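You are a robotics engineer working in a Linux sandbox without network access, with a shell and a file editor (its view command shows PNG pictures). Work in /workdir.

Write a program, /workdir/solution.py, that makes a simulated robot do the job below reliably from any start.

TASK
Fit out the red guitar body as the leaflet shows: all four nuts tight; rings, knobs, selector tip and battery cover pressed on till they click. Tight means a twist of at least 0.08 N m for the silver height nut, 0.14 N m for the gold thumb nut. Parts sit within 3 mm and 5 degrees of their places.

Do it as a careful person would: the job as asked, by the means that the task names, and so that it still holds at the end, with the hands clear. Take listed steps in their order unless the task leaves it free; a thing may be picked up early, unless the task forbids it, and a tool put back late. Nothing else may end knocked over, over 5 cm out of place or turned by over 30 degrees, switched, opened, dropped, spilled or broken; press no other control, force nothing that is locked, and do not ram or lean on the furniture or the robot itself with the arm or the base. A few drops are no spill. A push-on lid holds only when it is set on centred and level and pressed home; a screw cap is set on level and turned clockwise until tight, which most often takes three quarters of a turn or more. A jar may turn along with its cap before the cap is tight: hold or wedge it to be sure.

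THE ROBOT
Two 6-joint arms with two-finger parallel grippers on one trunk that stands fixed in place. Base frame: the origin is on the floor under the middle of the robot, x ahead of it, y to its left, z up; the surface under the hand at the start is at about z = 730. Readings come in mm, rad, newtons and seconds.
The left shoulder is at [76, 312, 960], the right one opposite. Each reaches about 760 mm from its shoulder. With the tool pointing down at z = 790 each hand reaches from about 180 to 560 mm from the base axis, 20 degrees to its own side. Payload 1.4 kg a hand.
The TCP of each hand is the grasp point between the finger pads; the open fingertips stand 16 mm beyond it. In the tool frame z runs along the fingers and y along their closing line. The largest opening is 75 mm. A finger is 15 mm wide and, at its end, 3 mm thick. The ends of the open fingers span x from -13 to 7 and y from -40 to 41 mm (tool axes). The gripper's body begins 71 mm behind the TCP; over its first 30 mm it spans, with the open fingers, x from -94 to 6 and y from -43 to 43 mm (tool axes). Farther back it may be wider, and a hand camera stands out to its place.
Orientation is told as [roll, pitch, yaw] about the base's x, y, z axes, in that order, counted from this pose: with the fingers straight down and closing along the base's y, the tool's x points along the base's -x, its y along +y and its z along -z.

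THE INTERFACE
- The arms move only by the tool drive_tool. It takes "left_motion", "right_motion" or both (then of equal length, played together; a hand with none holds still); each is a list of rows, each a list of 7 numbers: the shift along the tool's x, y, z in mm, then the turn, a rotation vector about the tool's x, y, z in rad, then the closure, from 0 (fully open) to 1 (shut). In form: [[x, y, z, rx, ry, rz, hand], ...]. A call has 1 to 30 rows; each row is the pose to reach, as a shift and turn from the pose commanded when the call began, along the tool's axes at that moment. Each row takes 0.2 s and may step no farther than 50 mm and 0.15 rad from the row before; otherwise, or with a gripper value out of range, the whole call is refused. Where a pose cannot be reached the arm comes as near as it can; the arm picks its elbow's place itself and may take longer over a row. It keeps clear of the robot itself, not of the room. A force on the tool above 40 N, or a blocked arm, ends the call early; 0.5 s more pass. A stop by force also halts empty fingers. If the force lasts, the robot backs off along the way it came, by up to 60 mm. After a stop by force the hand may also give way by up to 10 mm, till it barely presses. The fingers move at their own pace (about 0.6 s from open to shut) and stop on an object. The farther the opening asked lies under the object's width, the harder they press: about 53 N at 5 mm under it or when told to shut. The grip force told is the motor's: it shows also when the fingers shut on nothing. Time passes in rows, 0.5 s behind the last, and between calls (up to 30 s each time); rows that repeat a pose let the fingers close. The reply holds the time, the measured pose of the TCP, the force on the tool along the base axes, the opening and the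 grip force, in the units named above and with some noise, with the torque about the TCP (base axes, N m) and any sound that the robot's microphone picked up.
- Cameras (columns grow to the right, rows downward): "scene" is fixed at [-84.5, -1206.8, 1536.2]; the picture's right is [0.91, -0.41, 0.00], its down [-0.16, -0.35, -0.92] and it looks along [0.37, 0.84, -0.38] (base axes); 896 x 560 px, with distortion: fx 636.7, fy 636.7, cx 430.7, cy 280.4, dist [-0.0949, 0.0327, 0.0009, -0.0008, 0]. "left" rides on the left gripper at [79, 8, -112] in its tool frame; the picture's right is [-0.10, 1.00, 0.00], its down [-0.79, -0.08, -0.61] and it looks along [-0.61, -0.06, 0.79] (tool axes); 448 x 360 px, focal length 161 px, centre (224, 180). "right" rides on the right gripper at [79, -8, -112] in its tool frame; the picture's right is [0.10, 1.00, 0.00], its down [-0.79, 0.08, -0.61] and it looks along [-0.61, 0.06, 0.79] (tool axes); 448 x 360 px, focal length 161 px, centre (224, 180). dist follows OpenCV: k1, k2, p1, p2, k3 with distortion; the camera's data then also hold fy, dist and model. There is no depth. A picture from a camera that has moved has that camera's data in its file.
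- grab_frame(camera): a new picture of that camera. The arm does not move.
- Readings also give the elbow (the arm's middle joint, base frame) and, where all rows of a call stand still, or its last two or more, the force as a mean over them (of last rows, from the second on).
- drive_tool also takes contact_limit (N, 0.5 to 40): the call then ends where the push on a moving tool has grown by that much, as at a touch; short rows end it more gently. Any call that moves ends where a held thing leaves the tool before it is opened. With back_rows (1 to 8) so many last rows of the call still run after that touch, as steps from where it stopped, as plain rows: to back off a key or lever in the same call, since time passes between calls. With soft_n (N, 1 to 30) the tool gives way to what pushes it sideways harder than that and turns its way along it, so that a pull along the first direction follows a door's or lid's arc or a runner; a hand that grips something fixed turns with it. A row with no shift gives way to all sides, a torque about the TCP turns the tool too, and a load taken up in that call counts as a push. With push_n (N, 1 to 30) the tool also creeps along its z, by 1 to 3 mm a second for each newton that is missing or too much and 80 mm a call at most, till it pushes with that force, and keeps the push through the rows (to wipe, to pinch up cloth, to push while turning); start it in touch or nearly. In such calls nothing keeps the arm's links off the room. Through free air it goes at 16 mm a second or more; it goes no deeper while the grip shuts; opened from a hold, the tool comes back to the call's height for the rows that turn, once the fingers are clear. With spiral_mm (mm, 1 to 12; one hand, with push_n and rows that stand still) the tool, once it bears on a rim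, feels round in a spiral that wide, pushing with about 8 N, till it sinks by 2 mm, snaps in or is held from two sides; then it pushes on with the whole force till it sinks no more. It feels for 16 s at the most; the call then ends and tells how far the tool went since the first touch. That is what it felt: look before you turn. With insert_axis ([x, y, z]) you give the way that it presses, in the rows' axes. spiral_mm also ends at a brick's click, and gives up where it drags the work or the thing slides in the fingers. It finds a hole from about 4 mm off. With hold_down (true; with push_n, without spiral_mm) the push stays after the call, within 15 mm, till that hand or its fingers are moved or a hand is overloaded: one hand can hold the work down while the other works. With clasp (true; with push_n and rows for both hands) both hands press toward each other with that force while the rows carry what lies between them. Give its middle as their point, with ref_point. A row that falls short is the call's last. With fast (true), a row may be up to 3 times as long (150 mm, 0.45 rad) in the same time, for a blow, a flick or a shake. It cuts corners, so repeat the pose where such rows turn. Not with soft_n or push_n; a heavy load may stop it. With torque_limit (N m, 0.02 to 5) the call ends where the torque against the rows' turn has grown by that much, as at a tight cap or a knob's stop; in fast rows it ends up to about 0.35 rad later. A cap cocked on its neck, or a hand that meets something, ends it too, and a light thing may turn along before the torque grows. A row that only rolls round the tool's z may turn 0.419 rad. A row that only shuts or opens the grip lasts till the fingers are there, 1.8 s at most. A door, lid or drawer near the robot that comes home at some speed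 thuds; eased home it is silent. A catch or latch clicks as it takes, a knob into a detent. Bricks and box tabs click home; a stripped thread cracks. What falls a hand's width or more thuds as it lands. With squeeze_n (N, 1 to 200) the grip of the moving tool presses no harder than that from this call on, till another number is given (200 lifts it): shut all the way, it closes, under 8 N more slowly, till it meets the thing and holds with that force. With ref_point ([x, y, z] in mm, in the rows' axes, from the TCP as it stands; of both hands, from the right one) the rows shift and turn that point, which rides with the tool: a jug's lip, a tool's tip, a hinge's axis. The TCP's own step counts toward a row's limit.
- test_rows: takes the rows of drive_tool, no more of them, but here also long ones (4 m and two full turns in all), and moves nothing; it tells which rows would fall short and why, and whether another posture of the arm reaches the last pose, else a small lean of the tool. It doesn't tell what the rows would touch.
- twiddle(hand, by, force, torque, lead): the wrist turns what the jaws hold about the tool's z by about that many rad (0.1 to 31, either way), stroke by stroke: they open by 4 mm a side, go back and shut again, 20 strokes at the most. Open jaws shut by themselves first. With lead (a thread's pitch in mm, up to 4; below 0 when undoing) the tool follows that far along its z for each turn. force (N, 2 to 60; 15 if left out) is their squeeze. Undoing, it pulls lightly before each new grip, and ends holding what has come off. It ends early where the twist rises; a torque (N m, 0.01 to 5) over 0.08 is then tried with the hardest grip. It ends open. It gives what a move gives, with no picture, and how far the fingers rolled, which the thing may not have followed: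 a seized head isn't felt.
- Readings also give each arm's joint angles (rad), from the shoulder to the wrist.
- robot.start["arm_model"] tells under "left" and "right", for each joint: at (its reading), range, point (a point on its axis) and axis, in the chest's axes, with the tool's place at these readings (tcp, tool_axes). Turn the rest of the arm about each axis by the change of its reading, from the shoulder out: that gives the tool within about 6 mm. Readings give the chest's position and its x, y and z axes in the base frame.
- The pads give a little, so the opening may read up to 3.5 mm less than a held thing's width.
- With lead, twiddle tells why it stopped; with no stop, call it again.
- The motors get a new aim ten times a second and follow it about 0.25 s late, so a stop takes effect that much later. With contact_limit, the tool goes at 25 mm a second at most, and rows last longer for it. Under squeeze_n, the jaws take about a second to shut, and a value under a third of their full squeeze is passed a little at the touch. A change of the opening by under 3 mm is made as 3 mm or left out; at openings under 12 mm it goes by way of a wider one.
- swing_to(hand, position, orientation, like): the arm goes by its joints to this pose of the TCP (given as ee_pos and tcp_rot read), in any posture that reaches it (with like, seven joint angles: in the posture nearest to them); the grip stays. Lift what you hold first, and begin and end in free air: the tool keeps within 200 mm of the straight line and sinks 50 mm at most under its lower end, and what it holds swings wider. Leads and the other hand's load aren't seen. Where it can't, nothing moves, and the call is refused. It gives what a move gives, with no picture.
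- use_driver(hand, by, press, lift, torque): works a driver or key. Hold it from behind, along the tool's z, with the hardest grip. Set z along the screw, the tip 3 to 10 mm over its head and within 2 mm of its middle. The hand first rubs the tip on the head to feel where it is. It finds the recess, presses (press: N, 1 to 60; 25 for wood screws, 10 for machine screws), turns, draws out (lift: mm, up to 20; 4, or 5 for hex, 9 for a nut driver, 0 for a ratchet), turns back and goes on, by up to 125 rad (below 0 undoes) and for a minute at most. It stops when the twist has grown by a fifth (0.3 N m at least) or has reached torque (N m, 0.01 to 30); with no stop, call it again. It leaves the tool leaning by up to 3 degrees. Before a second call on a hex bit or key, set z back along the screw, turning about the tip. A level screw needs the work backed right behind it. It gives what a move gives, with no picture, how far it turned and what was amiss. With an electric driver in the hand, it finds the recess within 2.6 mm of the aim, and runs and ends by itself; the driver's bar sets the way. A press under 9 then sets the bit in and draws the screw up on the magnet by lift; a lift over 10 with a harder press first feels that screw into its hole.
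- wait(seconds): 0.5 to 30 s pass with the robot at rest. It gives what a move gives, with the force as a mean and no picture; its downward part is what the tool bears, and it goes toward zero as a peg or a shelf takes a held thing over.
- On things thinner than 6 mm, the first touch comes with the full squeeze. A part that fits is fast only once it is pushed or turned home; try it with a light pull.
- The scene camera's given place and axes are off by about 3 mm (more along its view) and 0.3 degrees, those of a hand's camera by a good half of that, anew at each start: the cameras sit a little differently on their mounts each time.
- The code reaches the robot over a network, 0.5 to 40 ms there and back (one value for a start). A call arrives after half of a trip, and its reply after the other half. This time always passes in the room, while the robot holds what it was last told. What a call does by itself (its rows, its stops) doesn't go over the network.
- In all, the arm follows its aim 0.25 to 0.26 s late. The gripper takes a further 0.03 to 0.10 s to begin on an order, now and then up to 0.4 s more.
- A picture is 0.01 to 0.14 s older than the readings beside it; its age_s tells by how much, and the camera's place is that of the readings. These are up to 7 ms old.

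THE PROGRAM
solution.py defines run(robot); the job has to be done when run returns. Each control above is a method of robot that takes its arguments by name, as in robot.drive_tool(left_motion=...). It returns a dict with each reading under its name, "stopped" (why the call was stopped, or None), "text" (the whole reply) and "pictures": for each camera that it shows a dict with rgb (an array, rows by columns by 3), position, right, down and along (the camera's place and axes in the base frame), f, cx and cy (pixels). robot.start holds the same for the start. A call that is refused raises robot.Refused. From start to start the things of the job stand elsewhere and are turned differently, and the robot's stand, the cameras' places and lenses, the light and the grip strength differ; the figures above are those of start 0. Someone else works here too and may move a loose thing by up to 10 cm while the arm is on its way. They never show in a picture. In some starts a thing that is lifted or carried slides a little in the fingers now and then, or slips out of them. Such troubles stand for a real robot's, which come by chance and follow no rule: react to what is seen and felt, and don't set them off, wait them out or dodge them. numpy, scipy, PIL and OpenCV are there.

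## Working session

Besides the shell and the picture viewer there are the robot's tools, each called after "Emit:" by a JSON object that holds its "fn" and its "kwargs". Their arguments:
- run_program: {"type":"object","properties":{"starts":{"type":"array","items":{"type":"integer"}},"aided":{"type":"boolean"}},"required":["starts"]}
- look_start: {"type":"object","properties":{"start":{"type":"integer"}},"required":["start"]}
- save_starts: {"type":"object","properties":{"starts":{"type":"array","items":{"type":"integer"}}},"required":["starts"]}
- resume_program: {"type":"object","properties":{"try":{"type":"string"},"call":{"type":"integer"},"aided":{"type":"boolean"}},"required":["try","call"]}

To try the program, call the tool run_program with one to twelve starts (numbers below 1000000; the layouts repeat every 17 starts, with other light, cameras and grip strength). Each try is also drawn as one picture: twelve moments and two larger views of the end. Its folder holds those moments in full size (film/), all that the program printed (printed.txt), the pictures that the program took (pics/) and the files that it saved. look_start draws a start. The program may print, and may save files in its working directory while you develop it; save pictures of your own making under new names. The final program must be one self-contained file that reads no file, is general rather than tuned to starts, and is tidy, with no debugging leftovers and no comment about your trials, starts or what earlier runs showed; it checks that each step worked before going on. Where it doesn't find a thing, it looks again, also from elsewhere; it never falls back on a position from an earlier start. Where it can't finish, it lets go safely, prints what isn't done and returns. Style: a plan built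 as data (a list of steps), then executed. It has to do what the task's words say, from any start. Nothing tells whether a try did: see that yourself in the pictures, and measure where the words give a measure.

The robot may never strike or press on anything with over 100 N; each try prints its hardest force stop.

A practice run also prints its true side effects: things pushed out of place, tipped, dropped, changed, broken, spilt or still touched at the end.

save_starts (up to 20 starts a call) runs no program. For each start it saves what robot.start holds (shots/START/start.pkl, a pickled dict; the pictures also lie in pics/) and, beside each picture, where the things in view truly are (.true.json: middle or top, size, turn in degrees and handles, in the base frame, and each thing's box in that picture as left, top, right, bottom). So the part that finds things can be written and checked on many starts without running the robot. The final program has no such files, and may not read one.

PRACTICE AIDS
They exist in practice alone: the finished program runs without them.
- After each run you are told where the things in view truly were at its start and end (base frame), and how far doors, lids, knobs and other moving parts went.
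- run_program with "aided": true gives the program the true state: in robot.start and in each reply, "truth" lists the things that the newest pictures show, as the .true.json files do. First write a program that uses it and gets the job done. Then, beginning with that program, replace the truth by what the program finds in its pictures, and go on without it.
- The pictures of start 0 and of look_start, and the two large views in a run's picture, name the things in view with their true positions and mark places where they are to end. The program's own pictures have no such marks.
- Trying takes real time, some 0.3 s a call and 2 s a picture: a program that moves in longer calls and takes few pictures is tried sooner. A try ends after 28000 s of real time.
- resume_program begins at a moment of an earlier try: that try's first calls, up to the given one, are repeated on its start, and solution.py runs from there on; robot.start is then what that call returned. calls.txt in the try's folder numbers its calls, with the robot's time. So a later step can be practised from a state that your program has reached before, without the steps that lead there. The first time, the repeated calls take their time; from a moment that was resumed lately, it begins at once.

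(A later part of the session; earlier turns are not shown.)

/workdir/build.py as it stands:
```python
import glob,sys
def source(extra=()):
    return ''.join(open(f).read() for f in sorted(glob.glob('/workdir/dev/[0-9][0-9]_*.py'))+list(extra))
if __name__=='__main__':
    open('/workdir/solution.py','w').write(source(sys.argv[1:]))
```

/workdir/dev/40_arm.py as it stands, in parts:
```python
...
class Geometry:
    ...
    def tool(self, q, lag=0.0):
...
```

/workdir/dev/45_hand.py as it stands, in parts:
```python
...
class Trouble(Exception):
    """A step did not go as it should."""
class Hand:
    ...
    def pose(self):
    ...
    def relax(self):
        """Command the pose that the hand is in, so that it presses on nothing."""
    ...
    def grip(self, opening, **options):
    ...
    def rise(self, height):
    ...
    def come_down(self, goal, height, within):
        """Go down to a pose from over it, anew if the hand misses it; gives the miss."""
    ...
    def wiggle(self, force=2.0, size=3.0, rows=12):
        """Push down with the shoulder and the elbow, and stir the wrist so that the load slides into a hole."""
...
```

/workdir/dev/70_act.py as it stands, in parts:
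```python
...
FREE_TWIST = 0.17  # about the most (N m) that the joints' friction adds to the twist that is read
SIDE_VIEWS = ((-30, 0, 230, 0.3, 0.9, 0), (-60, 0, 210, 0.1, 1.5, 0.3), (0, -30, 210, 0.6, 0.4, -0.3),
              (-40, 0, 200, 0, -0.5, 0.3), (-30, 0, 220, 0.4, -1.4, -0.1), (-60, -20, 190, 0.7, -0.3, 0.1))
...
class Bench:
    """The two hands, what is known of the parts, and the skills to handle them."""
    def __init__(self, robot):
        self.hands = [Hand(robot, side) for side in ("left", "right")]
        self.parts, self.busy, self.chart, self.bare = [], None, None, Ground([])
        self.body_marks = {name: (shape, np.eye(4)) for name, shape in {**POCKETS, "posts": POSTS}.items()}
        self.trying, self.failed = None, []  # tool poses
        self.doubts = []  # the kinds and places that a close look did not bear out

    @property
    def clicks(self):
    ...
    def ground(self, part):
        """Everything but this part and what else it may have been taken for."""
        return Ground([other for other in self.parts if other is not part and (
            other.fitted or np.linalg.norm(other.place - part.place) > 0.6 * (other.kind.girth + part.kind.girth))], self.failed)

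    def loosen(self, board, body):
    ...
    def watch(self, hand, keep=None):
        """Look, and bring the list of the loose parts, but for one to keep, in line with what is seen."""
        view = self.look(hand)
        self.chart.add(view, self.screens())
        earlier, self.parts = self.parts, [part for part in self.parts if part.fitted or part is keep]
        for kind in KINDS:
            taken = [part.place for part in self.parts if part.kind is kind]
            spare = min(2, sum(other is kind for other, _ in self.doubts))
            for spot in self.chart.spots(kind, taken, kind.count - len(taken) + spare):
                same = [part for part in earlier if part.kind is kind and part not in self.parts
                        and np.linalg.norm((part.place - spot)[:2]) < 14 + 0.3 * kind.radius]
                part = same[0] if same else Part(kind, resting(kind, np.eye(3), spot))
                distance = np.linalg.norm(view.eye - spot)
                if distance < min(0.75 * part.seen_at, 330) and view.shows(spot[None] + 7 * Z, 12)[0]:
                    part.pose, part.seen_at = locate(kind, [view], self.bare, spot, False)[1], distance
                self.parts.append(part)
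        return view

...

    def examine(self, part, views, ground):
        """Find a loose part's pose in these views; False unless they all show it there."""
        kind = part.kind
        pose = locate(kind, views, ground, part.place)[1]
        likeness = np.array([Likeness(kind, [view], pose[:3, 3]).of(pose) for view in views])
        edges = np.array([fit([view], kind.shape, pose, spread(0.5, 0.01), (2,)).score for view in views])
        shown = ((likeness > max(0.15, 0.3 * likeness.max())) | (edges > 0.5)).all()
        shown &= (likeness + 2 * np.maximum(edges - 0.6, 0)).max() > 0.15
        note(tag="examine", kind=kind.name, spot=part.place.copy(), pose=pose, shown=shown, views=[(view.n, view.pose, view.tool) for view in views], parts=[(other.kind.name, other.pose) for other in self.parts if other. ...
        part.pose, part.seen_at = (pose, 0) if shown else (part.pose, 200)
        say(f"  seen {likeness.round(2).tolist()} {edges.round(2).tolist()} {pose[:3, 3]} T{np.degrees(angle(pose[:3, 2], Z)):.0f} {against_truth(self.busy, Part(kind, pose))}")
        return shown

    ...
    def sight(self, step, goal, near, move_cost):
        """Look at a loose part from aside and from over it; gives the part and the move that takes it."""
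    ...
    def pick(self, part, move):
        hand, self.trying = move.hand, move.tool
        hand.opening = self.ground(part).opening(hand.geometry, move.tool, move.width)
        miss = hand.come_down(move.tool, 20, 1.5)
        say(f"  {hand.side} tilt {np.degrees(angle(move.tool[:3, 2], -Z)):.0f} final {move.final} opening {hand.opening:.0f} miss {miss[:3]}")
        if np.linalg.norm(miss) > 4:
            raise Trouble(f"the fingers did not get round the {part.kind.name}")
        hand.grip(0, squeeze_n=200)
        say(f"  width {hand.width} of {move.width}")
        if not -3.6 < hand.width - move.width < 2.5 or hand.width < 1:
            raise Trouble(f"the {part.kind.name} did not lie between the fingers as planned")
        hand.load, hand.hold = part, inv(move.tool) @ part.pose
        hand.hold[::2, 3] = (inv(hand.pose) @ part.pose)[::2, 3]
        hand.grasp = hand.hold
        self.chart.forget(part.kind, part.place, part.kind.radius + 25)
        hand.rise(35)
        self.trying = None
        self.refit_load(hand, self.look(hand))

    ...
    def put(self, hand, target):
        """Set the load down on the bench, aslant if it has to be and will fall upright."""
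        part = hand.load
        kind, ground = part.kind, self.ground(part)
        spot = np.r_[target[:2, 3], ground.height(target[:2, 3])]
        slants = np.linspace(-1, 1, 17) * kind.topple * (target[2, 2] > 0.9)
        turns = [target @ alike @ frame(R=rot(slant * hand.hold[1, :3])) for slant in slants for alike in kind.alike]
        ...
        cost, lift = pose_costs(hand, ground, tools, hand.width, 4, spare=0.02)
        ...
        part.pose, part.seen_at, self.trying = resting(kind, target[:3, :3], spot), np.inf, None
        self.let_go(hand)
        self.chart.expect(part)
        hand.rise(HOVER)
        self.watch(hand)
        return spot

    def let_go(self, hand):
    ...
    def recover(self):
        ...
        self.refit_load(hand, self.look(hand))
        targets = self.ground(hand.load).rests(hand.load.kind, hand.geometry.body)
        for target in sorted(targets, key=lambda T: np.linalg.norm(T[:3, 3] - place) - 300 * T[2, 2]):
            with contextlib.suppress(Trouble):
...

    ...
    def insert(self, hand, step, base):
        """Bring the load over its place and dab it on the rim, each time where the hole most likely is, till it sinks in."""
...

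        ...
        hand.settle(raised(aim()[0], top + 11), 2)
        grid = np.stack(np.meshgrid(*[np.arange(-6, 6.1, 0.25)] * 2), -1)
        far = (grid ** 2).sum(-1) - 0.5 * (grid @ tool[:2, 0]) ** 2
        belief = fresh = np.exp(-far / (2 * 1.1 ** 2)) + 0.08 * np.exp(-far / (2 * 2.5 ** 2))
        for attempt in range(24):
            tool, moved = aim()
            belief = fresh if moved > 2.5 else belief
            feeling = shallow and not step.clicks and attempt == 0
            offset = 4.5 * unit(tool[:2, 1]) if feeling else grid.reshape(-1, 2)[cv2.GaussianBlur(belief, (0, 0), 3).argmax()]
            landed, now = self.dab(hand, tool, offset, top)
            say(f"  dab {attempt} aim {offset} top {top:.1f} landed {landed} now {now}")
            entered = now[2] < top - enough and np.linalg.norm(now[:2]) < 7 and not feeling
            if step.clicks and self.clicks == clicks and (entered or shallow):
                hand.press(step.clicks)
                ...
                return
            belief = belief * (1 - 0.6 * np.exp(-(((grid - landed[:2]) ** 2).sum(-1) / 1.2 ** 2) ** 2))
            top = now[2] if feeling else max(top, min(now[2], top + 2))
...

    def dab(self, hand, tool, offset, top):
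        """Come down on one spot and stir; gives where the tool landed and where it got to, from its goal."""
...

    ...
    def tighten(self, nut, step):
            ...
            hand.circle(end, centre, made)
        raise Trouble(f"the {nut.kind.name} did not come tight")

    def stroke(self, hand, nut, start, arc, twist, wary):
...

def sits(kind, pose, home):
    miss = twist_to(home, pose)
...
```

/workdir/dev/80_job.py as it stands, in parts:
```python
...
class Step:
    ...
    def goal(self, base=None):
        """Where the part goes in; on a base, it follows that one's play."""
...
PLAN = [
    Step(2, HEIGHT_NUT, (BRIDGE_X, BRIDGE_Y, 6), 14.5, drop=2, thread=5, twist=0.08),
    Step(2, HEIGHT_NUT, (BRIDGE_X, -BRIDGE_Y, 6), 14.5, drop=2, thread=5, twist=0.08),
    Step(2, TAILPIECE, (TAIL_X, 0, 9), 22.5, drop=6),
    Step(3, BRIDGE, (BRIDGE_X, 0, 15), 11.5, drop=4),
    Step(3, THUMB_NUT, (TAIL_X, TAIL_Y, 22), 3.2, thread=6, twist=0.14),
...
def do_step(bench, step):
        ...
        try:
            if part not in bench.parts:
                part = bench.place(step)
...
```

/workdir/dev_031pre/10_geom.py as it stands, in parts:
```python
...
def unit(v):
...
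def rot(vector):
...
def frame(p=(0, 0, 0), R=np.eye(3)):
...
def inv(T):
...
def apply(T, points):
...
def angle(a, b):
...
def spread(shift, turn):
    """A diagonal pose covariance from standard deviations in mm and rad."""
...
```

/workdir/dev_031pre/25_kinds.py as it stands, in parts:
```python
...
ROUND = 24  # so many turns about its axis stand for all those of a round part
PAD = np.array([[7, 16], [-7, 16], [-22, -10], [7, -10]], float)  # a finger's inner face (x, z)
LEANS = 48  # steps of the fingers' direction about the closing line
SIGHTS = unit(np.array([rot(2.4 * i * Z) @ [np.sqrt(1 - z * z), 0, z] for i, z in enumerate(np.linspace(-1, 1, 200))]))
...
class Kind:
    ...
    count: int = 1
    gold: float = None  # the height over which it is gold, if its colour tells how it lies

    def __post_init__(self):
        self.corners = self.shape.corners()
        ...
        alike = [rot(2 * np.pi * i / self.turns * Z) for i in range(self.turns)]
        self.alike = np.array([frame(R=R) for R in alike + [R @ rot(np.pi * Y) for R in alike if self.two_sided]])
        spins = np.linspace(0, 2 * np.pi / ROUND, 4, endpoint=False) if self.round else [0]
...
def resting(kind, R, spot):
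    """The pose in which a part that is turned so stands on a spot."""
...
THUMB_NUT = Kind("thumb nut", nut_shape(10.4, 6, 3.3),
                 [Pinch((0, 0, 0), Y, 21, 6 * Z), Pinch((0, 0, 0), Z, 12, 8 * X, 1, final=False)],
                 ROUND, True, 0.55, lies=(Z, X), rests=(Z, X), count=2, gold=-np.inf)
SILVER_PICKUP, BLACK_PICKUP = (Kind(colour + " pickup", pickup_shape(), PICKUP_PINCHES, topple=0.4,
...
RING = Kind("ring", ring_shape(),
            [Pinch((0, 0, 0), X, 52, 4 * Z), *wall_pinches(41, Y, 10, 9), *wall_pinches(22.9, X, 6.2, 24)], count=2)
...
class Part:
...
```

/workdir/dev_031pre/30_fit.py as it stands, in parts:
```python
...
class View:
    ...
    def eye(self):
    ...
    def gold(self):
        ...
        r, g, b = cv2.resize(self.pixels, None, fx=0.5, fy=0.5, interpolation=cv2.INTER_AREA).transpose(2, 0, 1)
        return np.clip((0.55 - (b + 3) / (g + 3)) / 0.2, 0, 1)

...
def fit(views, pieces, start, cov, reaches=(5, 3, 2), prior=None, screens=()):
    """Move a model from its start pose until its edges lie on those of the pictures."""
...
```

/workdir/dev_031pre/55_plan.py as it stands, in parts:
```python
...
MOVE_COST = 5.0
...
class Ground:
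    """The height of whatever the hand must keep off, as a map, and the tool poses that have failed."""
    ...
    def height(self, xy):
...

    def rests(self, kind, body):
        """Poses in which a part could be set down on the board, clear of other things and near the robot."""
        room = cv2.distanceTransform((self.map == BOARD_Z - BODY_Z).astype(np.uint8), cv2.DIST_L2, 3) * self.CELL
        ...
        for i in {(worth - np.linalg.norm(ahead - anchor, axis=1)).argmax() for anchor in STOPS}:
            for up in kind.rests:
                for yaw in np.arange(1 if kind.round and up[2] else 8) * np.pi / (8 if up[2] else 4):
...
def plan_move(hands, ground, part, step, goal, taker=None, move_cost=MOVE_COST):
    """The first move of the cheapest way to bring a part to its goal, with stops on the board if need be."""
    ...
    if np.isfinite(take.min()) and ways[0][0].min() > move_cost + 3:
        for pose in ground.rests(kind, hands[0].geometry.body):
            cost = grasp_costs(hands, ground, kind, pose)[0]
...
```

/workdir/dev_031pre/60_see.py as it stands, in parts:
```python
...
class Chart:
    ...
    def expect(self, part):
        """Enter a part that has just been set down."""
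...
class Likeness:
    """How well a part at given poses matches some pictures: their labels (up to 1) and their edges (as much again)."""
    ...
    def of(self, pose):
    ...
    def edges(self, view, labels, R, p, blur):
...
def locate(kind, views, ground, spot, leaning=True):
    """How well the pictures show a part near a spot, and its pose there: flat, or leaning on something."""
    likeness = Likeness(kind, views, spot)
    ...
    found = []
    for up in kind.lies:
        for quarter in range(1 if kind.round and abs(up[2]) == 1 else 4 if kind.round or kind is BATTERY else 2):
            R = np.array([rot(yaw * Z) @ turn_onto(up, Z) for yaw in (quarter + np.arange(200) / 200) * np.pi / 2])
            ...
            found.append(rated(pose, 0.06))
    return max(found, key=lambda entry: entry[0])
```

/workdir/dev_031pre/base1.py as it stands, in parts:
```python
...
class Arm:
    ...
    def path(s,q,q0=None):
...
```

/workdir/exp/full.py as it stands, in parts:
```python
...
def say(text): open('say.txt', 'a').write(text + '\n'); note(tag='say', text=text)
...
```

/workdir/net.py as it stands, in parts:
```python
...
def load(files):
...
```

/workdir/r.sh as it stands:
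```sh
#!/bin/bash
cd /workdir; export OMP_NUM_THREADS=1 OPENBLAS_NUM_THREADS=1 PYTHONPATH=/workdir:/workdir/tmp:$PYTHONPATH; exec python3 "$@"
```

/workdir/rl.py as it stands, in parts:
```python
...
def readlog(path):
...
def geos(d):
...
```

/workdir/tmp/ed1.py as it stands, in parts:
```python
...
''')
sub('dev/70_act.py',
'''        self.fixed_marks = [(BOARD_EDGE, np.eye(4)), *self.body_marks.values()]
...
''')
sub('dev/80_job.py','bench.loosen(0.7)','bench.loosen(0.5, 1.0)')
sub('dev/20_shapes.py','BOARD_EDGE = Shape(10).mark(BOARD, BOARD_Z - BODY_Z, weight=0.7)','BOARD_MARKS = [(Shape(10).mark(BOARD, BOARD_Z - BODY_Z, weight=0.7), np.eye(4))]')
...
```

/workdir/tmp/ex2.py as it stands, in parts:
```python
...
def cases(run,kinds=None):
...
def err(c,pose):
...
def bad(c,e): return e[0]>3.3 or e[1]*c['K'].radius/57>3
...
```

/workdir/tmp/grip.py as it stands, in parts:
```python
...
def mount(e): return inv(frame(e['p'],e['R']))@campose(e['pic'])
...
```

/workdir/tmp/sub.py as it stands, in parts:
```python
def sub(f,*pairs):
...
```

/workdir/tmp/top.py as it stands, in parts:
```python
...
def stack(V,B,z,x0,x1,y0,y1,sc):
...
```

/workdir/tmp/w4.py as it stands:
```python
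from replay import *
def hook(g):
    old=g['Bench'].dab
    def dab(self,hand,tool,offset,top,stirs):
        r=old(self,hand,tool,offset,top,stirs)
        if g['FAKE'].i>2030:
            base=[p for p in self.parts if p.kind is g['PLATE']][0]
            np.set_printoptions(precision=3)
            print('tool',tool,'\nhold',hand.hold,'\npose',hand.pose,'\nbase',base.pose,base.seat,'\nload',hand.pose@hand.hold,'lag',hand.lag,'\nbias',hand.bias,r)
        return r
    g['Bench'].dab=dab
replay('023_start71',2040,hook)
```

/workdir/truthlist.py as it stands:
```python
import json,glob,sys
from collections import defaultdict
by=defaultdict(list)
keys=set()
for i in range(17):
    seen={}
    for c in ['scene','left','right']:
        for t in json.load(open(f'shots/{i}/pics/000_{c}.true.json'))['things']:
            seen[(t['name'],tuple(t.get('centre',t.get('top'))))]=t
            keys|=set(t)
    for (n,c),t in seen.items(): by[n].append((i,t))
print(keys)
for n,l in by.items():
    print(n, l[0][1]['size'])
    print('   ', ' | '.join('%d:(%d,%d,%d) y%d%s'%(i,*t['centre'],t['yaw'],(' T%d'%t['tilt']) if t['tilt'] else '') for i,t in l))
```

View /workdir/tmp/a.png

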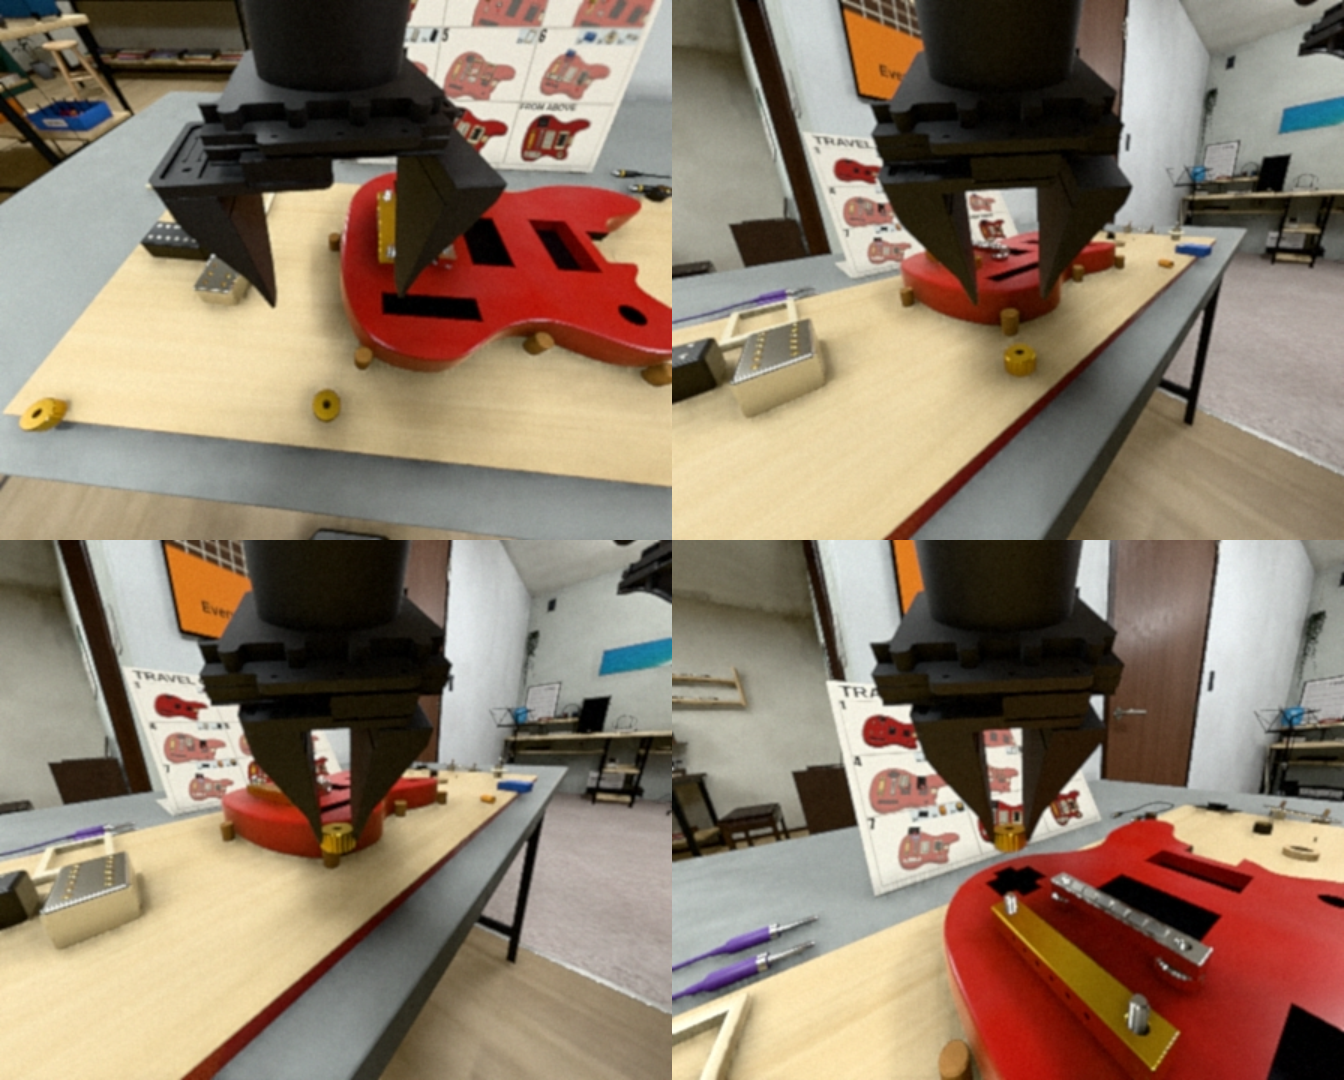

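```bash
cd /workdir && cat > tmp/td.py <<'E'
import sys,re,glob,collections,numpy as np
np.set_printoptions(suppress=True,precision=1,linewidth=200)
ent={'height nut':14.5,'tailpiece':22.5,'bridge':11.5,'thumb nut':3.2,'silver pickup':14,'black pickup':14,'ring':11.6,'battery':22.5,'selector':16,'control plate':14.5,'battery cover':4,'selector tip':11.5,'knob':12}
R=collections.defaultdict(list); N=collections.defaultdict(list)
for f in sorted(sum([glob.glob(f'/workdir/runs/{r}_start*/say.txt') for r in sys.argv[1:]],[])):
    L=open(f).read().split('\n'); cur=None; ds=[]
    def end():
        global ds
        if ds:
            N[cur].append(len(ds))
            if len(ds)>1: R[cur].append(np.median([d for d in ds[:-1]])-ent[cur])
        ds=[]
    for l in L:
        m=re.match(r'^([a-z ]+) t (\d+) call',l)
        if m: end(); cur=m[1]
        if 'TROUBLE' in l: end()
        m=re.match(r'  dab (\d+) aim .* top (\S+) landed \[(.*)\] now \[(.*)\]',l)
        if m: ds.append(float(m[4].split()[-1]))
for k in N: print(k,N[k],np.array(R[k]))
E
python3 tmp/td.py 030 | sed 's/, /,/g; s/  */ /g'
```

```text
height nut [4,2,2,1,1,1,1,1,3,4,1,1,2,1,1,1,1,1,1,2,1,1,1,1] [4. 0.5 1.8 3.8 3.6 2.4 1.1]
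tailpiece [1,1,1,1,1,1,2,1,1,12,1,1] [1.6 2.1]
bridge [2,1,1,1,1,1,1,1,1,1,1,1] [4.4]
thumb nut [2,2,3,2,3,24,4,2,2,3,6,2,2,2,2,3,2,24,2,24,24,24,24,3,2,2,3,2,3] [ 1.5 2. 1.5 1.1 2.4 0.8 1.4 0.8 0.8 2.6 2. 1. -0.2 1.6 1.2 2. 1.6 -0.2 0.9 3. 2.2 2.4 1.8 1.6 4. 1.1 -0.2 -0.1 -0.8]
silver pickup [1,1,1,1,1,1,1,1,1,1,1,1] []
black pickup [1,1,1,1,1,1,1,1,1,1,1,1] []
ring [1,2,1,1,1,1,1,1,1,1,5,1,1,5,1,1,1,1,1,1,1,1,1,1,1] [ -8. -10.2 -8.1]
battery [1,1,1,1,1,1,1,1,1,1,1,1] []
selector [1,1,4,2,1,1,1,1,1,1,1,1] [ 0.2 -1. ]
control plate [1,1,1,1,1,1,1,1,1,1,1,1] []
battery cover [2,1,1,1,1,1,1,1,1,3,2,1] [ 1.6 -2.1 -0.8]
selector tip [1,1,1,2,1,1,2,1,1,1,1] [-1.9 -1.1]
knob [2,1,1,3,1,8,2,1,1,1,1,24,24,24,24,22,1,1,4,1,1,1,1,1,2,3] [2.2 0.9 0.3 2.1 1.5 7. 1.3 0.9 0.3 1.9 1.9 1.2]
```

```bash
cd /workdir && ./r.sh - <<'E'
from lib import *
np.set_printoptions(suppress=True,precision=1,linewidth=220)
grid = np.stack(np.meshgrid(*[np.arange(-8, 8.1, 0.25)] * 2), -1)
def bell(across,along,s):
    cov=across**2*np.eye(2)+along**2*np.outer(s,s)
    return np.exp(-.5*(grid@np.linalg.inv(cov)*grid).sum(-1))
for s in ([.9,0],[.6,0]):
  for comps in ([(1,1.1,1.2),(.08,2.5,2.5)],[(1,1.1,1.2),(.05,2.5,2.5),(.2,1.0,5.5)],[(1,1.1,1.2),(.06,2.5,2.5),(.25,0.9,5.5)]):
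    b=sum(w*bell(a,l,np.array(s)) for w,a,l in comps); out=[]
    for i in range(22):
        o=grid.reshape(-1, 2)[cv2.GaussianBlur(b, (0, 0), 3).argmax()]; out.append('%.1f,%.1f'%tuple(o))
        b=b*(1 - 0.6 * np.exp(-(((grid - o) ** 2).sum(-1) / 1.2 ** 2) ** 2))
    print(' '.join(out))
E
```

```text
0.0,0.0 -1.0,0.0 1.2,0.0 0.0,-1.0 0.0,1.2 -2.0,0.0 1.8,0.0 -1.2,-1.2 -1.2,1.2 1.2,-1.2 1.5,1.2 2.8,-0.2 -2.8,0.0 0.2,1.5 0.0,-1.8 -2.0,1.5 -2.0,-1.5 2.5,1.2 2.0,-1.5 0.0,0.0 -3.5,0.0 0.0,2.5
0.0,0.0 -1.2,0.0 1.2,0.0 0.0,-1.0 0.0,1.0 -2.2,0.0 2.2,0.0 -1.2,-1.0 1.2,1.0 -1.2,1.2 1.2,-1.2 -3.5,0.0 3.5,0.0 -0.2,-1.5 0.2,1.5 2.5,-1.0 -2.5,1.0 -2.5,-1.2 2.5,1.2 5.0,0.0 -5.0,0.0 0.0,0.0
0.0,0.0 -1.2,0.0 1.2,0.0 0.0,-0.8 0.0,1.0 -2.2,0.0 2.2,0.0 -1.0,-1.2 1.5,-1.0 -1.2,1.2 1.5,1.2 -3.5,0.0 3.8,0.0 -2.2,-1.0 0.5,-1.5 -5.0,0.0 0.2,1.5 5.2,0.0 -2.5,1.0 2.8,0.5 2.8,-1.2 -6.5,0.0
0.0,0.0 0.5,0.0 -1.2,0.0 1.5,0.0 -0.2,-1.2 -0.2,1.2 -1.8,0.0 1.2,-1.2 1.2,1.2 -1.0,-1.5 -1.0,1.5 2.2,0.0 -2.5,0.0 0.8,-1.8 0.8,1.8 -1.8,-1.5 -1.8,1.5 2.5,-1.0 2.5,1.2 0.0,0.0 0.0,-2.5 0.0,2.5
0.0,0.0 -0.8,0.0 1.2,0.0 -1.5,0.0 0.5,-1.0 0.2,1.2 2.0,0.2 -1.0,-1.2 -1.8,1.0 -2.8,-0.2 1.8,-1.0 0.5,1.2 3.2,0.0 0.0,-1.5 -1.0,1.5 2.0,1.2 -3.5,0.2 -2.0,-1.2 1.5,-1.5 4.2,0.0 0.5,1.8 -4.8,0.0
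0.0,0.0 -0.8,0.0 1.2,0.0 -1.8,0.0 0.5,-1.0 0.2,1.2 2.2,0.0 -1.0,-1.2 -1.5,1.0 1.2,1.0 -3.0,-0.2 1.2,-1.2 3.2,0.0 -0.5,1.5 -0.8,-1.5 -3.5,0.2 2.0,1.2 2.2,-1.2 -2.2,-1.0 4.5,0.0 -2.0,1.2 0.2,0.0
```

```bash
cd /workdir && cat > tmp/ed3.py <<'E'
from sub import *
sub('dev/25_kinds.py',
'''    gold: float = None  # the height over which it is gold, if its colour tells how it lies
''','''    gold: float = None  # the height over which it is gold, if its colour tells how it lies
    plain: bool = False  # it has a top that no picture shows
''',
'''                 ROUND, True, 0.55, lies=(Z, X), rests=(Z, X), count=2, gold=-np.inf)''',
'''                 ROUND, topple=0.55, lies=(Z, X, -Z), rests=(Z, X), count=2, gold=-np.inf, plain=True)''',
'''[R @ rot(np.pi * Y) for R in alike if self.two_sided]''','''[R @ OVER[:3, :3] for R in alike if self.two_sided]''',
'''LEANS = 48''','''OVER = frame(R=rot(np.pi * Y))  # turns a part upside down
LEANS = 48''')
sub('dev/60_see.py','''    for up in kind.lies:
        for quarter''','''    for up in (up for up in kind.lies if up[2] >= 0 or not kind.plain):
        for quarter''',
'''    """How well the pictures show a part near a spot, and its pose there: flat, or leaning on something."""''',
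'''    """The pose of a part near a spot that the pictures show best: flat, or leaning on something."""''',
'''    return max(found, key=lambda entry: entry[0])
''','''    return max(found, key=lambda entry: entry[0])[1]
''')
sub('dev/55_plan.py','''    def rests(self, kind, body):
        """Poses in which a part could be set down on the board, clear of other things and near the robot."""''',
'''    def rests(self, kind, body, ups):
        """Poses with one of these axes up in which a part could be set down on the board, clear of all and near the robot."""''',
'for up in kind.rests:','for up in ups:',
'ground.rests(kind, hands[0].geometry.body)','ground.rests(kind, hands[0].geometry.body, kind.rests)')
sub('dev/70_act.py',
'''        self.doubts = []  # the kinds and places that a close look did not bear out
''','''        self.doubts = []  # the kinds and places that a close look did not bear out
        self.set_down = []  # the poses in which plain parts were left on the board
''',
'''        return Ground([other for other in self.parts if other is not part and (
            other.fitted or np.linalg.norm(other.place - part.place) > 0.6 * (other.kind.girth + part.kind.girth))], self.failed)
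''','''        def same(other):
            near = np.linalg.norm(other.place - part.place) < 0.6 * (other.kind.girth + part.kind.girth)
            return other is part or near and not other.fitted and (other.kind is RING) == (part.kind is RING)

        return Ground([other for other in self.parts if not same(other)], self.failed)
''',
'locate(kind, [view], self.bare, spot, False)[1], distance','self.right_way(kind, locate(kind, [view], self.bare, spot, False)), distance',
'pose = locate(kind, views, ground, part.place)[1]','pose = self.right_way(kind, locate(kind, views, ground, part.place))',
'''    def examine(self, part, views, ground):''','''    def right_way(self, kind, pose):
        """A plain part is taken to lie as it was set down; else to be upright, or to have toppled off a step."""
        place, axis = pose[:3, 3], pose[:3, 2]
        top = axis[2] + 0.02 * (self.bare.height((place - 25 * axis)[:2]) - self.bare.height((place + 25 * axis)[:2]))
        top += sum(4 * T[:3, 2] @ axis for T in self.set_down if np.linalg.norm(T[:3, 3] - place) < 45)
        return pose @ OVER if kind.plain and top < 0 else pose

    def examine(self, part, views, ground):''',
'''        hand.grasp = hand.hold
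        self.chart.forget''','''        hand.grasp = hand.hold
        self.set_down = [T for T in self.set_down if np.linalg.norm(T[:3, 3] - part.place) > 45]
        self.chart.forget''',
'''        self.let_go(hand)
        self.chart.expect(part)
''','''        self.let_go(hand)
        self.set_down += [part.pose] * kind.plain
        self.chart.expect(part)
''',
'''        targets = self.ground(hand.load).rests(hand.load.kind, hand.geometry.body)
''','''        kind = hand.load.kind
        targets = self.ground(hand.load).rests(kind, hand.geometry.body, kind.lies)
''',
'''        grid = np.stack(np.meshgrid(*[np.arange(-6, 6.1, 0.25)] * 2), -1)
        far = (grid ** 2).sum(-1) - 0.5 * (grid @ tool[:2, 0]) ** 2
        belief = fresh = np.exp(-far / (2 * 1.1 ** 2)) + 0.08 * np.exp(-far / (2 * 2.5 ** 2))
        for attempt in range(24):
''','''        belief = fresh = hole_chances(unit(goal[:3, 3] - apply(tool, hand.geometry.mount[:3, 3])))
        for attempt in range(22):
''',
'''else grid.reshape(-1, 2)[cv2''','''else OFFSETS.reshape(-1, 2)[cv2''',
'''(((grid - landed[:2])''','''(((OFFSETS - landed[:2])''',
'''np.linalg.norm(now[:2]) < 7 and not feeling
''','''np.linalg.norm(now[:2]) < 9 and not feeling
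            if entered and part.kind.plain:
                hand.wiggle()
                say(f"    then {hand.pose[2, 3] - tool[2, 3]:.1f}")
                if hand.pose[2, 3] - tool[2, 3] < min(top - step.entry - step.thread / 2, -1):
                    self.reject(hand, hand.hold)
''',
'''    def dab(self, hand''','''    def reject(self, hand, hold):
        """Give up a nut that has slid past its thread: it is held upside down."""
        hand.hold = hand.grasp = hold @ OVER
        hand.load.fitted, hand.load.turned, self.trying = False, 0.0, None
        raise Trouble(f"the {hand.load.kind.name} found no thread that way up")

    def dab(self, hand''',
'''        raise Trouble(f"the {nut.kind.name} did not come tight")
''','''        if nut.kind.plain:
            self.tug(hand, nut, tool)
        raise Trouble(f"the {nut.kind.name} did not come tight")

    def tug(self, hand, nut, tool):
        """Pull lightly on a nut that turns freely, and reject it if it comes up."""
        hand.come_down(tool, 13, 1.8)
        opening = hand.opening
        hand.grip(0)
        hold, low = inv(hand.pose) @ nut.seat, hand.pose[2, 3]
        hand.rise(12)
        say(f"  tug {hand.pose[2, 3] - low:.1f} w {hand.width}")
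        if hand.pose[2, 3] > low + 7 and hand.width > nut.kind.girth:
            hand.load = nut
            self.reject(hand, hold)
        hand.relax()
        hand.grip(opening)
''',
'''def sits(kind''','''def hole_chances(sight):
    """How likely each offset is to meet a hole; pictures are least sure along their line of sight."""
    def bell(across, along):
        cov = across ** 2 * np.eye(2) + along ** 2 * np.outer(sight[:2], sight[:2])
        return np.exp(-0.5 * (OFFSETS @ np.linalg.inv(cov) * OFFSETS).sum(-1))

    return bell(1.1, 1.2) + 0.06 * bell(2.5, 2.5) + 0.25 * bell(0.9, 5.5)


def sits(kind''',
'''SIDE_VIEWS =''','''OFFSETS = np.stack(np.meshgrid(*[np.arange(-8, 8.1, 0.25)] * 2), -1)  # by which a load may miss its hole
SIDE_VIEWS =''')
sub('dev/80_job.py','if part not in bench.parts:','if part not in bench.parts or not part.fitted:')
sub('dev/30_fit.py','np.clip((0.55 - (b + 3) / (g + 3)) / 0.2, 0, 1)','np.clip((0.62 - (b + 8) / (g + 1)) / 0.2, 0, 1)')
E
./r.sh tmp/ed3.py && ./b.sh && cat tmp/e4.py && grep -n "locate(" tmp/*.py *.py exp/*.py | grep -v solution | cut -c1-120
```

```text
"e4.py RUN kinds.. : locate anew; montage of the odd ones"
import sys; sys.path.insert(0,'/workdir/tmp')
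from ex2 import *
ims=[]; n=nb0=nb1=0; seen=collections.Counter(); vals=[]
for c in cases(sys.argv[1],[k.replace('_',' ') for k in sys.argv[2:]]):
    if c['true'] is None:
        if c['kind']!='knob': continue
        c['true']=c['pose'][:3,3]; c['t']={'tilt':180}
    if c['run']=='030_start129': c['true']=np.r_[c['pose'][:2,3],c['true'][2]]
    key=(c['run'],c['kind'],tuple((c['true']/6).round()),len(c['vs'])>1); seen[key]+=1
    if seen[key]>2: continue
    a=err(c,c['pose']); val,pose=locate(c['K'],c['vs'],Ground(c['others']),c['spot']); b=err(c,pose); n+=1; nb0+=bad(c,a); nb1+=bad(c,b)
    like=[Likeness(c['K'],[v],pose[:3,3]).of(pose) for v in c['vs']]; vals.append(min(like))
    if bad(c,a) or bad(c,b) or b[3]>10 or min(like)<.3:
        if bad(c,a) or bad(c,b) or min(like)<.3: print(c['run'][9:],[v.n for v in c['vs']],c['kind'],'T',b[3],'old %.1f T%.0f'%(a[0],a[2]),'new %.1f T%.0f'%(b[0],b[2]),np.round(like,2),'BAD' if bad(c,b) else '',flush=True)
        v=c['vs'][-1]; p=c['true']; r=2*c['K'].radius*v.f/v.project(p)[1]
        im=cv2.resize(v.rgb[...,::-1],None,fx=6,fy=6,interpolation=cv2.INTER_CUBIC); o=cut(draw(v,c['K'].shape,pose,im,6),v,p,r,6,150)
        cv2.putText(o,'%s %d/%d T%.0f'%(c['run'][-3:],v.n,len(c['vs']),b[2]),(2,10),0,.4,(0,0,255) if bad(c,b) else (255,255,0),1); ims.append(o)
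print(n,nb0,nb1); montage(ims[:63],9,'tmp/a.png')
tmp/e4.py:12:    a=err(c,c['pose']); val,pose=locate(c['K'],c['vs'],Ground(c['others']),c['spot']); b=err(c,pose); n+=1;
tmp/ed3.py:39:'locate(kind, [view], self.bare, spot, False)[1], distance','self.right_way(kind, locate(kind, [view], sel
tmp/ed3.py:40:'pose = locate(kind, views, ground, part.place)[1]','pose = self.right_way(kind, locate(kind, views, groun
tmp/ex.py:25:            a=err(c,c['pose']); pose=locate(c['K'],c['vs'],Ground([p for p in c['others'] if p.fitted]),c['
tmp/t7.py:24:            sc,T=locate(kind,views,g,spot); d,a=err(kind,T,P); E.append([*d,a,sc])
```

```bash
cd /workdir && cat pack.py | head -30; sed -i 's/val,pose=locate/pose=locate/' tmp/e4.py; cat tmp/ex2.py
```

```text
"pack.py NET.pkl -> dev/95_weights.py"
import pickle,sys,numpy as np,zlib,base64,textwrap
P=pickle.load(open(sys.argv[1],'rb')); out=b''
for W,b in zip(P[::2],P[1::2]):
    scale=(np.abs(W).max((0,1))/63+1e-6).astype('<f2')
    out+=scale.tobytes()+b.astype('<f2').tobytes()+np.clip((W/scale.astype(np.float32)).round(),-127,127).astype(np.int8).tobytes()
t=base64.b85encode(zlib.compress(out,9)).decode()
open('/workdir/dev/95_weights.py','w').write('\n\n# For each layer of the net: scales and biases (float16), then weights (int8); packed.\nNET_WEIGHTS = """\n'+'\n'.join(t[i:i+120] for i in range(0,len(t),120))+'\n"""\n')
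print(len(t))
"ex2.py RUN : gather the examine cases of a run -> data/ex2_RUN.pkl ; cases() yields them"
from rl import *
import collections,os
NAMES = {'black guitar pickup': 'black pickup', 'silver guitar pickup': 'silver pickup', 'silver guitar bridge': 'bridge', 'gold tailpiece': 'tailpiece', 'silver control plate': 'control plate', 'pickup selector': 'selector', 'blue preamp battery': 'battery', 'cream pickup ring': 'ring', 'silver height nut': 'height nut', 'gold thumb nut': 'thumb nut', 'black control knob': 'knob', 'orange selector tip': 'selector tip', 'black battery cover': 'battery cover'}
KN={k.name:k for k in KINDS}
def gather(run):
    out=[];P={}
    for path in sorted(glob.glob(f'/workdir/runs/{run}_start*')):
        d=readlog(path); name=path.split('/')[-1]; b=d['geo']['left']['body']
        B=frame([1.35,.9,0])@inv(frame([467+50*round((b[0,3]-467)/50),42+50*round((b[1,3]-42)/50),778],rot(-np.pi/2*Z)))
        pics={};width={}
        for e in d['log']:
            for s in ('left','right'):
                if 'reply' in e and s+'_width' in e['reply']: width[s]=e['reply'][s+'_width']
            if e['call']=='grab_frame': pics[e['n']]=(e,width[e['args']['camera']])
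            if e.get('tag')=='examine':
                ts=[(apply(B,t['centre']),t) for t in pics[e['views'][-1][0]][0]['reply'].get('truth') or [] if NAMES.get(t['name'])==e['kind']]
                p,t=min(ts,key=lambda a:np.linalg.norm(a[0]-e['spot'])) if ts else (None,None)
                for n,_,_ in e['views']: P[name,n]=(next(iter(pics[n][0]['reply']['pictures'].values())),pics[n][1])
                out.append(dict(run=name,kind=e['kind'],spot=e['spot'],pose=e['pose'],shown=e['shown'],views=e['views'],parts=e['parts'],true=p,t=t))
    pickle.dump((out,P),open(f'/workdir/data/ex2_{run}.pkl','wb')); print(run,len(out))
def cases(run,kinds=None):
    out,P=pickle.load(open(f'/workdir/data/ex2_{run}.pkl','rb')); cache={}
    for c in out:
        if kinds and c['kind'] not in kinds: continue
        vs=[]
        for n,pose,tool in c['views']:
            key=(c['run'],n)
            if key not in cache:
                if len(cache)>12: cache.pop(next(iter(cache)))
                p=dict(P[key][0]); p['rgb']=cv2.imdecode(p['rgb'],1)
                v=View(p,pose,[(s,tool@l) for s,l in hand_pieces(P[key][1])]); v.tool=tool; v.n=n; cache[key]=v
            vs.append(cache[key])
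        c['vs']=vs; c['K']=KN[c['kind']]; c['others']=[Part(KN[n],p,fitted=True) for n,p in c['parts']]
        yield c
def err(c,pose):
    T=np.degrees(angle(pose[:3,2],Z)); t=c['t'].get('tilt') or 0
    return np.linalg.norm(pose[:3,3]-c['true']),min(abs(T-t),abs(180-T-t) if 'nut' in c['kind'] or c['K'] is BATTERY else 999),T,t
def bad(c,e): return e[0]>3.3 or e[1]*c['K'].radius/57>3
if __name__=='__main__':
    for run in sys.argv[1:]:
        gather(run); n=collections.Counter(); nb=collections.Counter()
        for c in cases(run):
            if c['true'] is None: print(c['run'],c['kind'],'no truth',c['shown']); continue
            e=err(c,c['pose']); n[c['kind']]+=1
            if bad(c,e) or not c['shown']: nb[c['kind']]+=1; print(c['run'][4:],[v.n for v in c['vs']],c['kind'],c['true'].round(0),'T',e[3],'err %.1f T%.0f'%(e[0],e[2]),'' if c['shown'] else 'not shown')
        print({k:(n[k],nb[k]) for k in n})
```

```bash
cd /workdir && cp dev/95_weights.py data/w3.py && python3 pack.py data/net4.pkl && cp dev/95_weights.py data/w4.py && cat > tmp/e5.py <<'E'
"e5.py WEIGHTS RUN : locate anew, all kinds"
import sys; sys.path.insert(0,'/workdir/tmp')
from ex2 import *
import lib
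exec(open(sys.argv[1]).read(),lib.__dict__)
seen=collections.Counter(); R=collections.defaultdict(list)
for c in cases(sys.argv[2]):
    if c['true'] is None or np.linalg.norm(c['true']-c['spot'])>25: continue
    if c['run']=='030_start129': c['true']=np.r_[c['pose'][:2,3],c['true'][2]]
    key=(c['run'],c['kind'],tuple((c['true']/6).round()),len(c['vs'])>1); seen[key]+=1
    if seen[key]>1: continue
    kind=c['K']; pose=locate(kind,c['vs'],Ground(c['others']),c['spot']); b=err(c,pose)
    like=np.array([Likeness(kind,[v],pose[:3,3]).of(pose) for v in c['vs']]); edges=np.array([fit([v], kind.shape, pose, spread(0.5, 0.01), (2,)).score for v in c['vs']])
    shown=((like > max(0.15, 0.3 * like.max())) | (edges > 0.5)).all() and (like + 2 * np.maximum(edges - 0.6, 0)).max() > 0.15
    R[kind.name].append((bad(c,b),not shown,min(b[0],4),like.min()))
    if bad(c,b) or not shown: print(c['run'][9:],[v.n for v in c['vs']],c['kind'],'T',b[3],'err %.1f T%.0f'%(b[0],b[2]),like.round(2),edges.round(2),'' if shown else 'not shown')
for k,r in R.items(): r=np.array(r); print(k,len(r),int(r[:,0].sum()),int(r[:,1].sum()),r[:,2:].mean(0))
E
(./r.sh tmp/e5.py data/w3.py 030 > tmp/e5_3.txt 2>&1 &); ./r.sh tmp/e5.py data/w4.py 030 > tmp/e5_4.txt 2>&1; sleep 15; echo net3; cat tmp/e5_3.txt; echo net4; cat tmp/e5_4.txt
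```

```text
99009
Still running in the background as job /tmp/bash_jobs.1000/dcc8f5e5ef79 (pid 12637).bash: 12646 Killed                     ./r.sh tmp/e5.py data/w4.py 030 > tmp/e5_4.txt 2>&1
```

```bash
cd /workdir && sleep 10; free -m; ps aux --sort=-rss | head -5 | cut -c1-150; ls -la data/ex2*; cat tmp/e5_3.txt; echo; cat tmp/e5_4.txt
```

```text
               total        used        free      shared  buff/cache   available
Mem:            3984        2316        1718          13         147        1667
Swap:              0           0           0
USER       PID %CPU %MEM    VSZ   RSS TTY      STAT START   TIME COMMAND
root         1  0.4  0.3  69116 15672 ?        S<Ll Dec27   3:19 /process_api --firecracker-init --addr 0.0.0.0:2024 --max-ws-buffer-size 32768 --bloc
agent    12671  0.0  0.1   7112  4240 ?        R    03:37   0:00 ps aux --sort=-rss
-rw-r--r-- 1 agent agent 169661572 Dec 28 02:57 data/ex2_030.pkl
```

```bash
cd /workdir && pkill -f e5.py; sed -i "s/        c\['vs'\]=vs; c\['K'\]/        c=dict(c); c['vs']=vs; c['K']/" tmp/ex2.py; (./r.sh -u tmp/e5.py data/w3.py 030 > tmp/e5_3.txt 2>&1 &); timeout 570 ./r.sh -u tmp/e5.py data/w4.py 030 > tmp/e5_4.txt 2>&1; echo net3; cat tmp/e5_3.txt; echo net4; cat tmp/e5_4.txt
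```

```text
net3
122 [3213] control plate T 39 err 4.0 T40 [0.69] [0.57] 
122 [3213, 3215] control plate T 39 err 5.3 T38 [0.67 0.07] [0.54 0.56] 
126 [1538] control plate T 13 err 3.4 T15 [1.38] [0.66] 
126 [1563] control plate T 0 err 2.2 T21 [0.68] [0.65] 
127 [1243] control plate T 0 err 1.9 T6 [1.22] [0.73] 
127 [1407] knob T 0 err 4.2 T0 [1.45] [0.78] 
127 [1439] knob T 0 err 3.8 T0 [0.77] [0.87] 
128 [2685] control plate T 13 err 4.0 T7 [1.22] [0.66] 
129 [1988, 1991] ring T 9 err 3.7 T8 [1.1  1.24] [0.64 0.7 ] 
129 [2153] control plate T 12 err 0.1 T16 [1.33] [0.66] 
net4
119 [1303] selector tip T 89 err 3.2 T58 [0.86] [0.82] 
120 [1416] selector tip T 86 err 3.7 T53 [0.87] [0.79] 
120 [1416, 1419] selector tip T 86 err 3.2 T37 [0.86 0.63] [0.8  0.82] 
121 [977] thumb nut T 90 err 0.7 T90 [-0.22] [0.71] not shown
122 [3213] control plate T 39 err 8.8 T19 [0.49] [0.44] 
122 [3213, 3215] control plate T 39 err 5.3 T38 [0.64 0.26] [0.54 0.56] 
122 [3268] battery cover T 0 err 1.2 T5 [1.82] [0.79] 
126 [1180] silver pickup T 90 err 4.1 T82 [0.67] [0.68] 
127 [1243] control plate T 0 err 2.0 T6 [1.27] [0.73] 
127 [1407] knob T 0 err 4.2 T0 [1.45] [0.78] 
127 [1439] knob T 0 err 3.8 T0 [1.28] [0.86] 
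128 [2685] control plate T 13 err 3.5 T7 [1.22] [0.65] 
129 [93] height nut T 50 err 0.6 T69 [0.39] [0.52] 
129 [1988, 1991] ring T 9 err 3.7 T8 [1.23 1.24] [0.67 0.68] 
```

```bash
cd /workdir && (./r.sh -u tmp/e5.py data/w4.py 030 > tmp/e5_4.txt 2>&1 &); cat > tmp/fl.py <<'E'
from rl import *
import lib
class R: pass
for run in ('030_start122','030_start128','030_start126'):
    d=readlog('/workdir/runs/'+run); G=geos(d); r=R(); r.start=d['start']; del d; b=Bench(r)
    for h in b.hands:
        g=G[h.side]; h.geometry.body=g.body; h.geometry.errors=np.r_[g.errors,0,0,0]; h.geometry.mount=g.mount
    b.parts=[Part(s.kind,frame(s.seat),fitted=True) for s in PLAN[:5]]
    step=PLAN[5]; part=Part(THUMB_NUT,resting(THUMB_NUT,OVER[:3,:3],np.array([-200.,-130,-36]))); b.parts.append(part)
    for moves in range(6):
        t=time.time(); m=plan_move(b.hands,b.ground(part),part,step,step.goal(),None,MOVE_COST*(1+moves))
        print(run[-3:],m.hand.side,'tilt %.0f'%np.degrees(angle(m.tool[:3,2],-Z)),'w',m.width,m.final,m.target[:3,3].round(),m.target[:3,2],'%.1fs'%(time.time()-t))
        if m.final: break
        part.pose=m.target
E
./r.sh tmp/fl.py; cat tmp/e5_3.txt | tail -15
```

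```text
122 left tilt 53 w 21.0 False [-348.  -90.  -26.] [ 1. -0.  0.] 15.6s
122 left tilt 30 w 21.0 False [-240. -120.  -30.] [0. 0. 1.] 14.5s
122 left tilt 0 w 21.0 True [-126.  -41.   28.] [0. 0. 1.] 0.6s
128 left tilt 53 w 21.0 False [-300.  -36.  -26.] [ 1. -0.  0.] 13.6s
128 left tilt 30 w 21.0 False [ -78. -156.  -30.] [0. 0. 1.] 14.1s
128 left tilt 0 w 21.0 True [-126.  -41.   28.] [0. 0. 1.] 0.4s
126 left tilt 53 w 21.0 False [-348. -132.  -26.] [ 1. -0.  0.] 13.8s
126 left tilt 30 w 21.0 False [-240. -144.  -30.] [0. 0. 1.] 13.6s
126 left tilt 0 w 21.0 True [-126.  -41.   28.] [0. 0. 1.] 0.5s
122 [3213] control plate T 39 err 4.0 T40 [0.69] [0.57] 
122 [3213, 3215] control plate T 39 err 5.3 T38 [0.67 0.07] [0.54 0.56] 
126 [1538] control plate T 13 err 3.4 T15 [1.38] [0.66] 
126 [1563] control plate T 0 err 2.2 T21 [0.68] [0.65] 
127 [1243] control plate T 0 err 1.9 T6 [1.22] [0.73] 
127 [1407] knob T 0 err 4.2 T0 [1.45] [0.78] 
127 [1439] knob T 0 err 3.8 T0 [0.77] [0.87] 
128 [2685] control plate T 13 err 4.0 T7 [1.22] [0.66] 
129 [1988, 1991] ring T 9 err 3.7 T8 [1.1  1.24] [0.64 0.7 ] 
129 [2153] control plate T 12 err 0.1 T16 [1.33] [0.66] 
130 [1178] silver pickup T 22 err 3.3 T20 [1.07] [0.77] 
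130 [1399, 1402] battery T 25 err 3.8 T25 [0.85 0.46] [0.67 0.65] 
```

```bash
cd /workdir && python3 truthlist.py | grep -A1 -E "bridge|tailpiece" | cut -c1-520; ls runs | grep -E "start(4|21|38|55|72|89|106|123)$"; tail -14 tmp/e5_3.txt
```

```text
silver guitar bridge [14.0, 92.0, 10.0]
    0:(599,220,747) y-90 | 1:(472,364,747) y-13 | 2:(677,251,747) y-69 | 3:(599,220,747) y-90 | 4:(724,11,735) y-3 | 5:(599,220,747) y-90 | 6:(471,330,747) y55 | 7:(411,151,747) y175 | 8:(649,270,747) y-90 | 9:(505,451,747) y-16 | 10:(658,129,747) y89 | 11:(676,155,747) y69 | 12:(565,223,747) y-102 | 13:(549,270,747) y-90 | 14:(287,203,747) y-173 | 15:(559,268,747) y-109 | 16:(549,120,747) y-90
gold tailpiece [18.0, 102.0, 13.0]
    0:(346,-18,748) y-7 | 1:(467,236,748) y-173 | 2:(536,272,748) y-90 | 3:(332,183,748) y-161 | 4:(536,172,748) y-90 | 5:(420,211,748) y71 | 6:(319,-93,745) y162 T21 | 7:(371,245,736) y0 | 8:(441,244,748) y-86 | 9:(295,455,748) y21 | 10:(389,155,748) y-25 | 11:(530,240,748) y167 | 12:(436,222,748) y-90 | 13:(477,319,748) y2 | 14:(445,148,748) y85 | 15:(486,222,748) y-90 | 16:(436,122,748) y-90
004_start4
007_start4
013_start4
014_start4
015_start4
017_start21
122 [3213] control plate T 39 err 4.0 T40 [0.69] [0.57] 
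122 [3213, 3215] control plate T 39 err 5.3 T38 [0.67 0.07] [0.54 0.56] 
126 [1538] control plate T 13 err 3.4 T15 [1.38] [0.66] 
126 [1563] control plate T 0 err 2.2 T21 [0.68] [0.65] 
127 [1243] control plate T 0 err 1.9 T6 [1.22] [0.73] 
127 [1407] knob T 0 err 4.2 T0 [1.45] [0.78] 
127 [1439] knob T 0 err 3.8 T0 [0.77] [0.87] 
128 [2685] control plate T 13 err 4.0 T7 [1.22] [0.66] 
129 [1988, 1991] ring T 9 err 3.7 T8 [1.1  1.24] [0.64 0.7 ] 
129 [2153] control plate T 12 err 0.1 T16 [1.33] [0.66] 
130 [1178] silver pickup T 22 err 3.3 T20 [1.07] [0.77] 
130 [1399, 1402] battery T 25 err 3.8 T25 [0.85 0.46] [0.67 0.65] 
```

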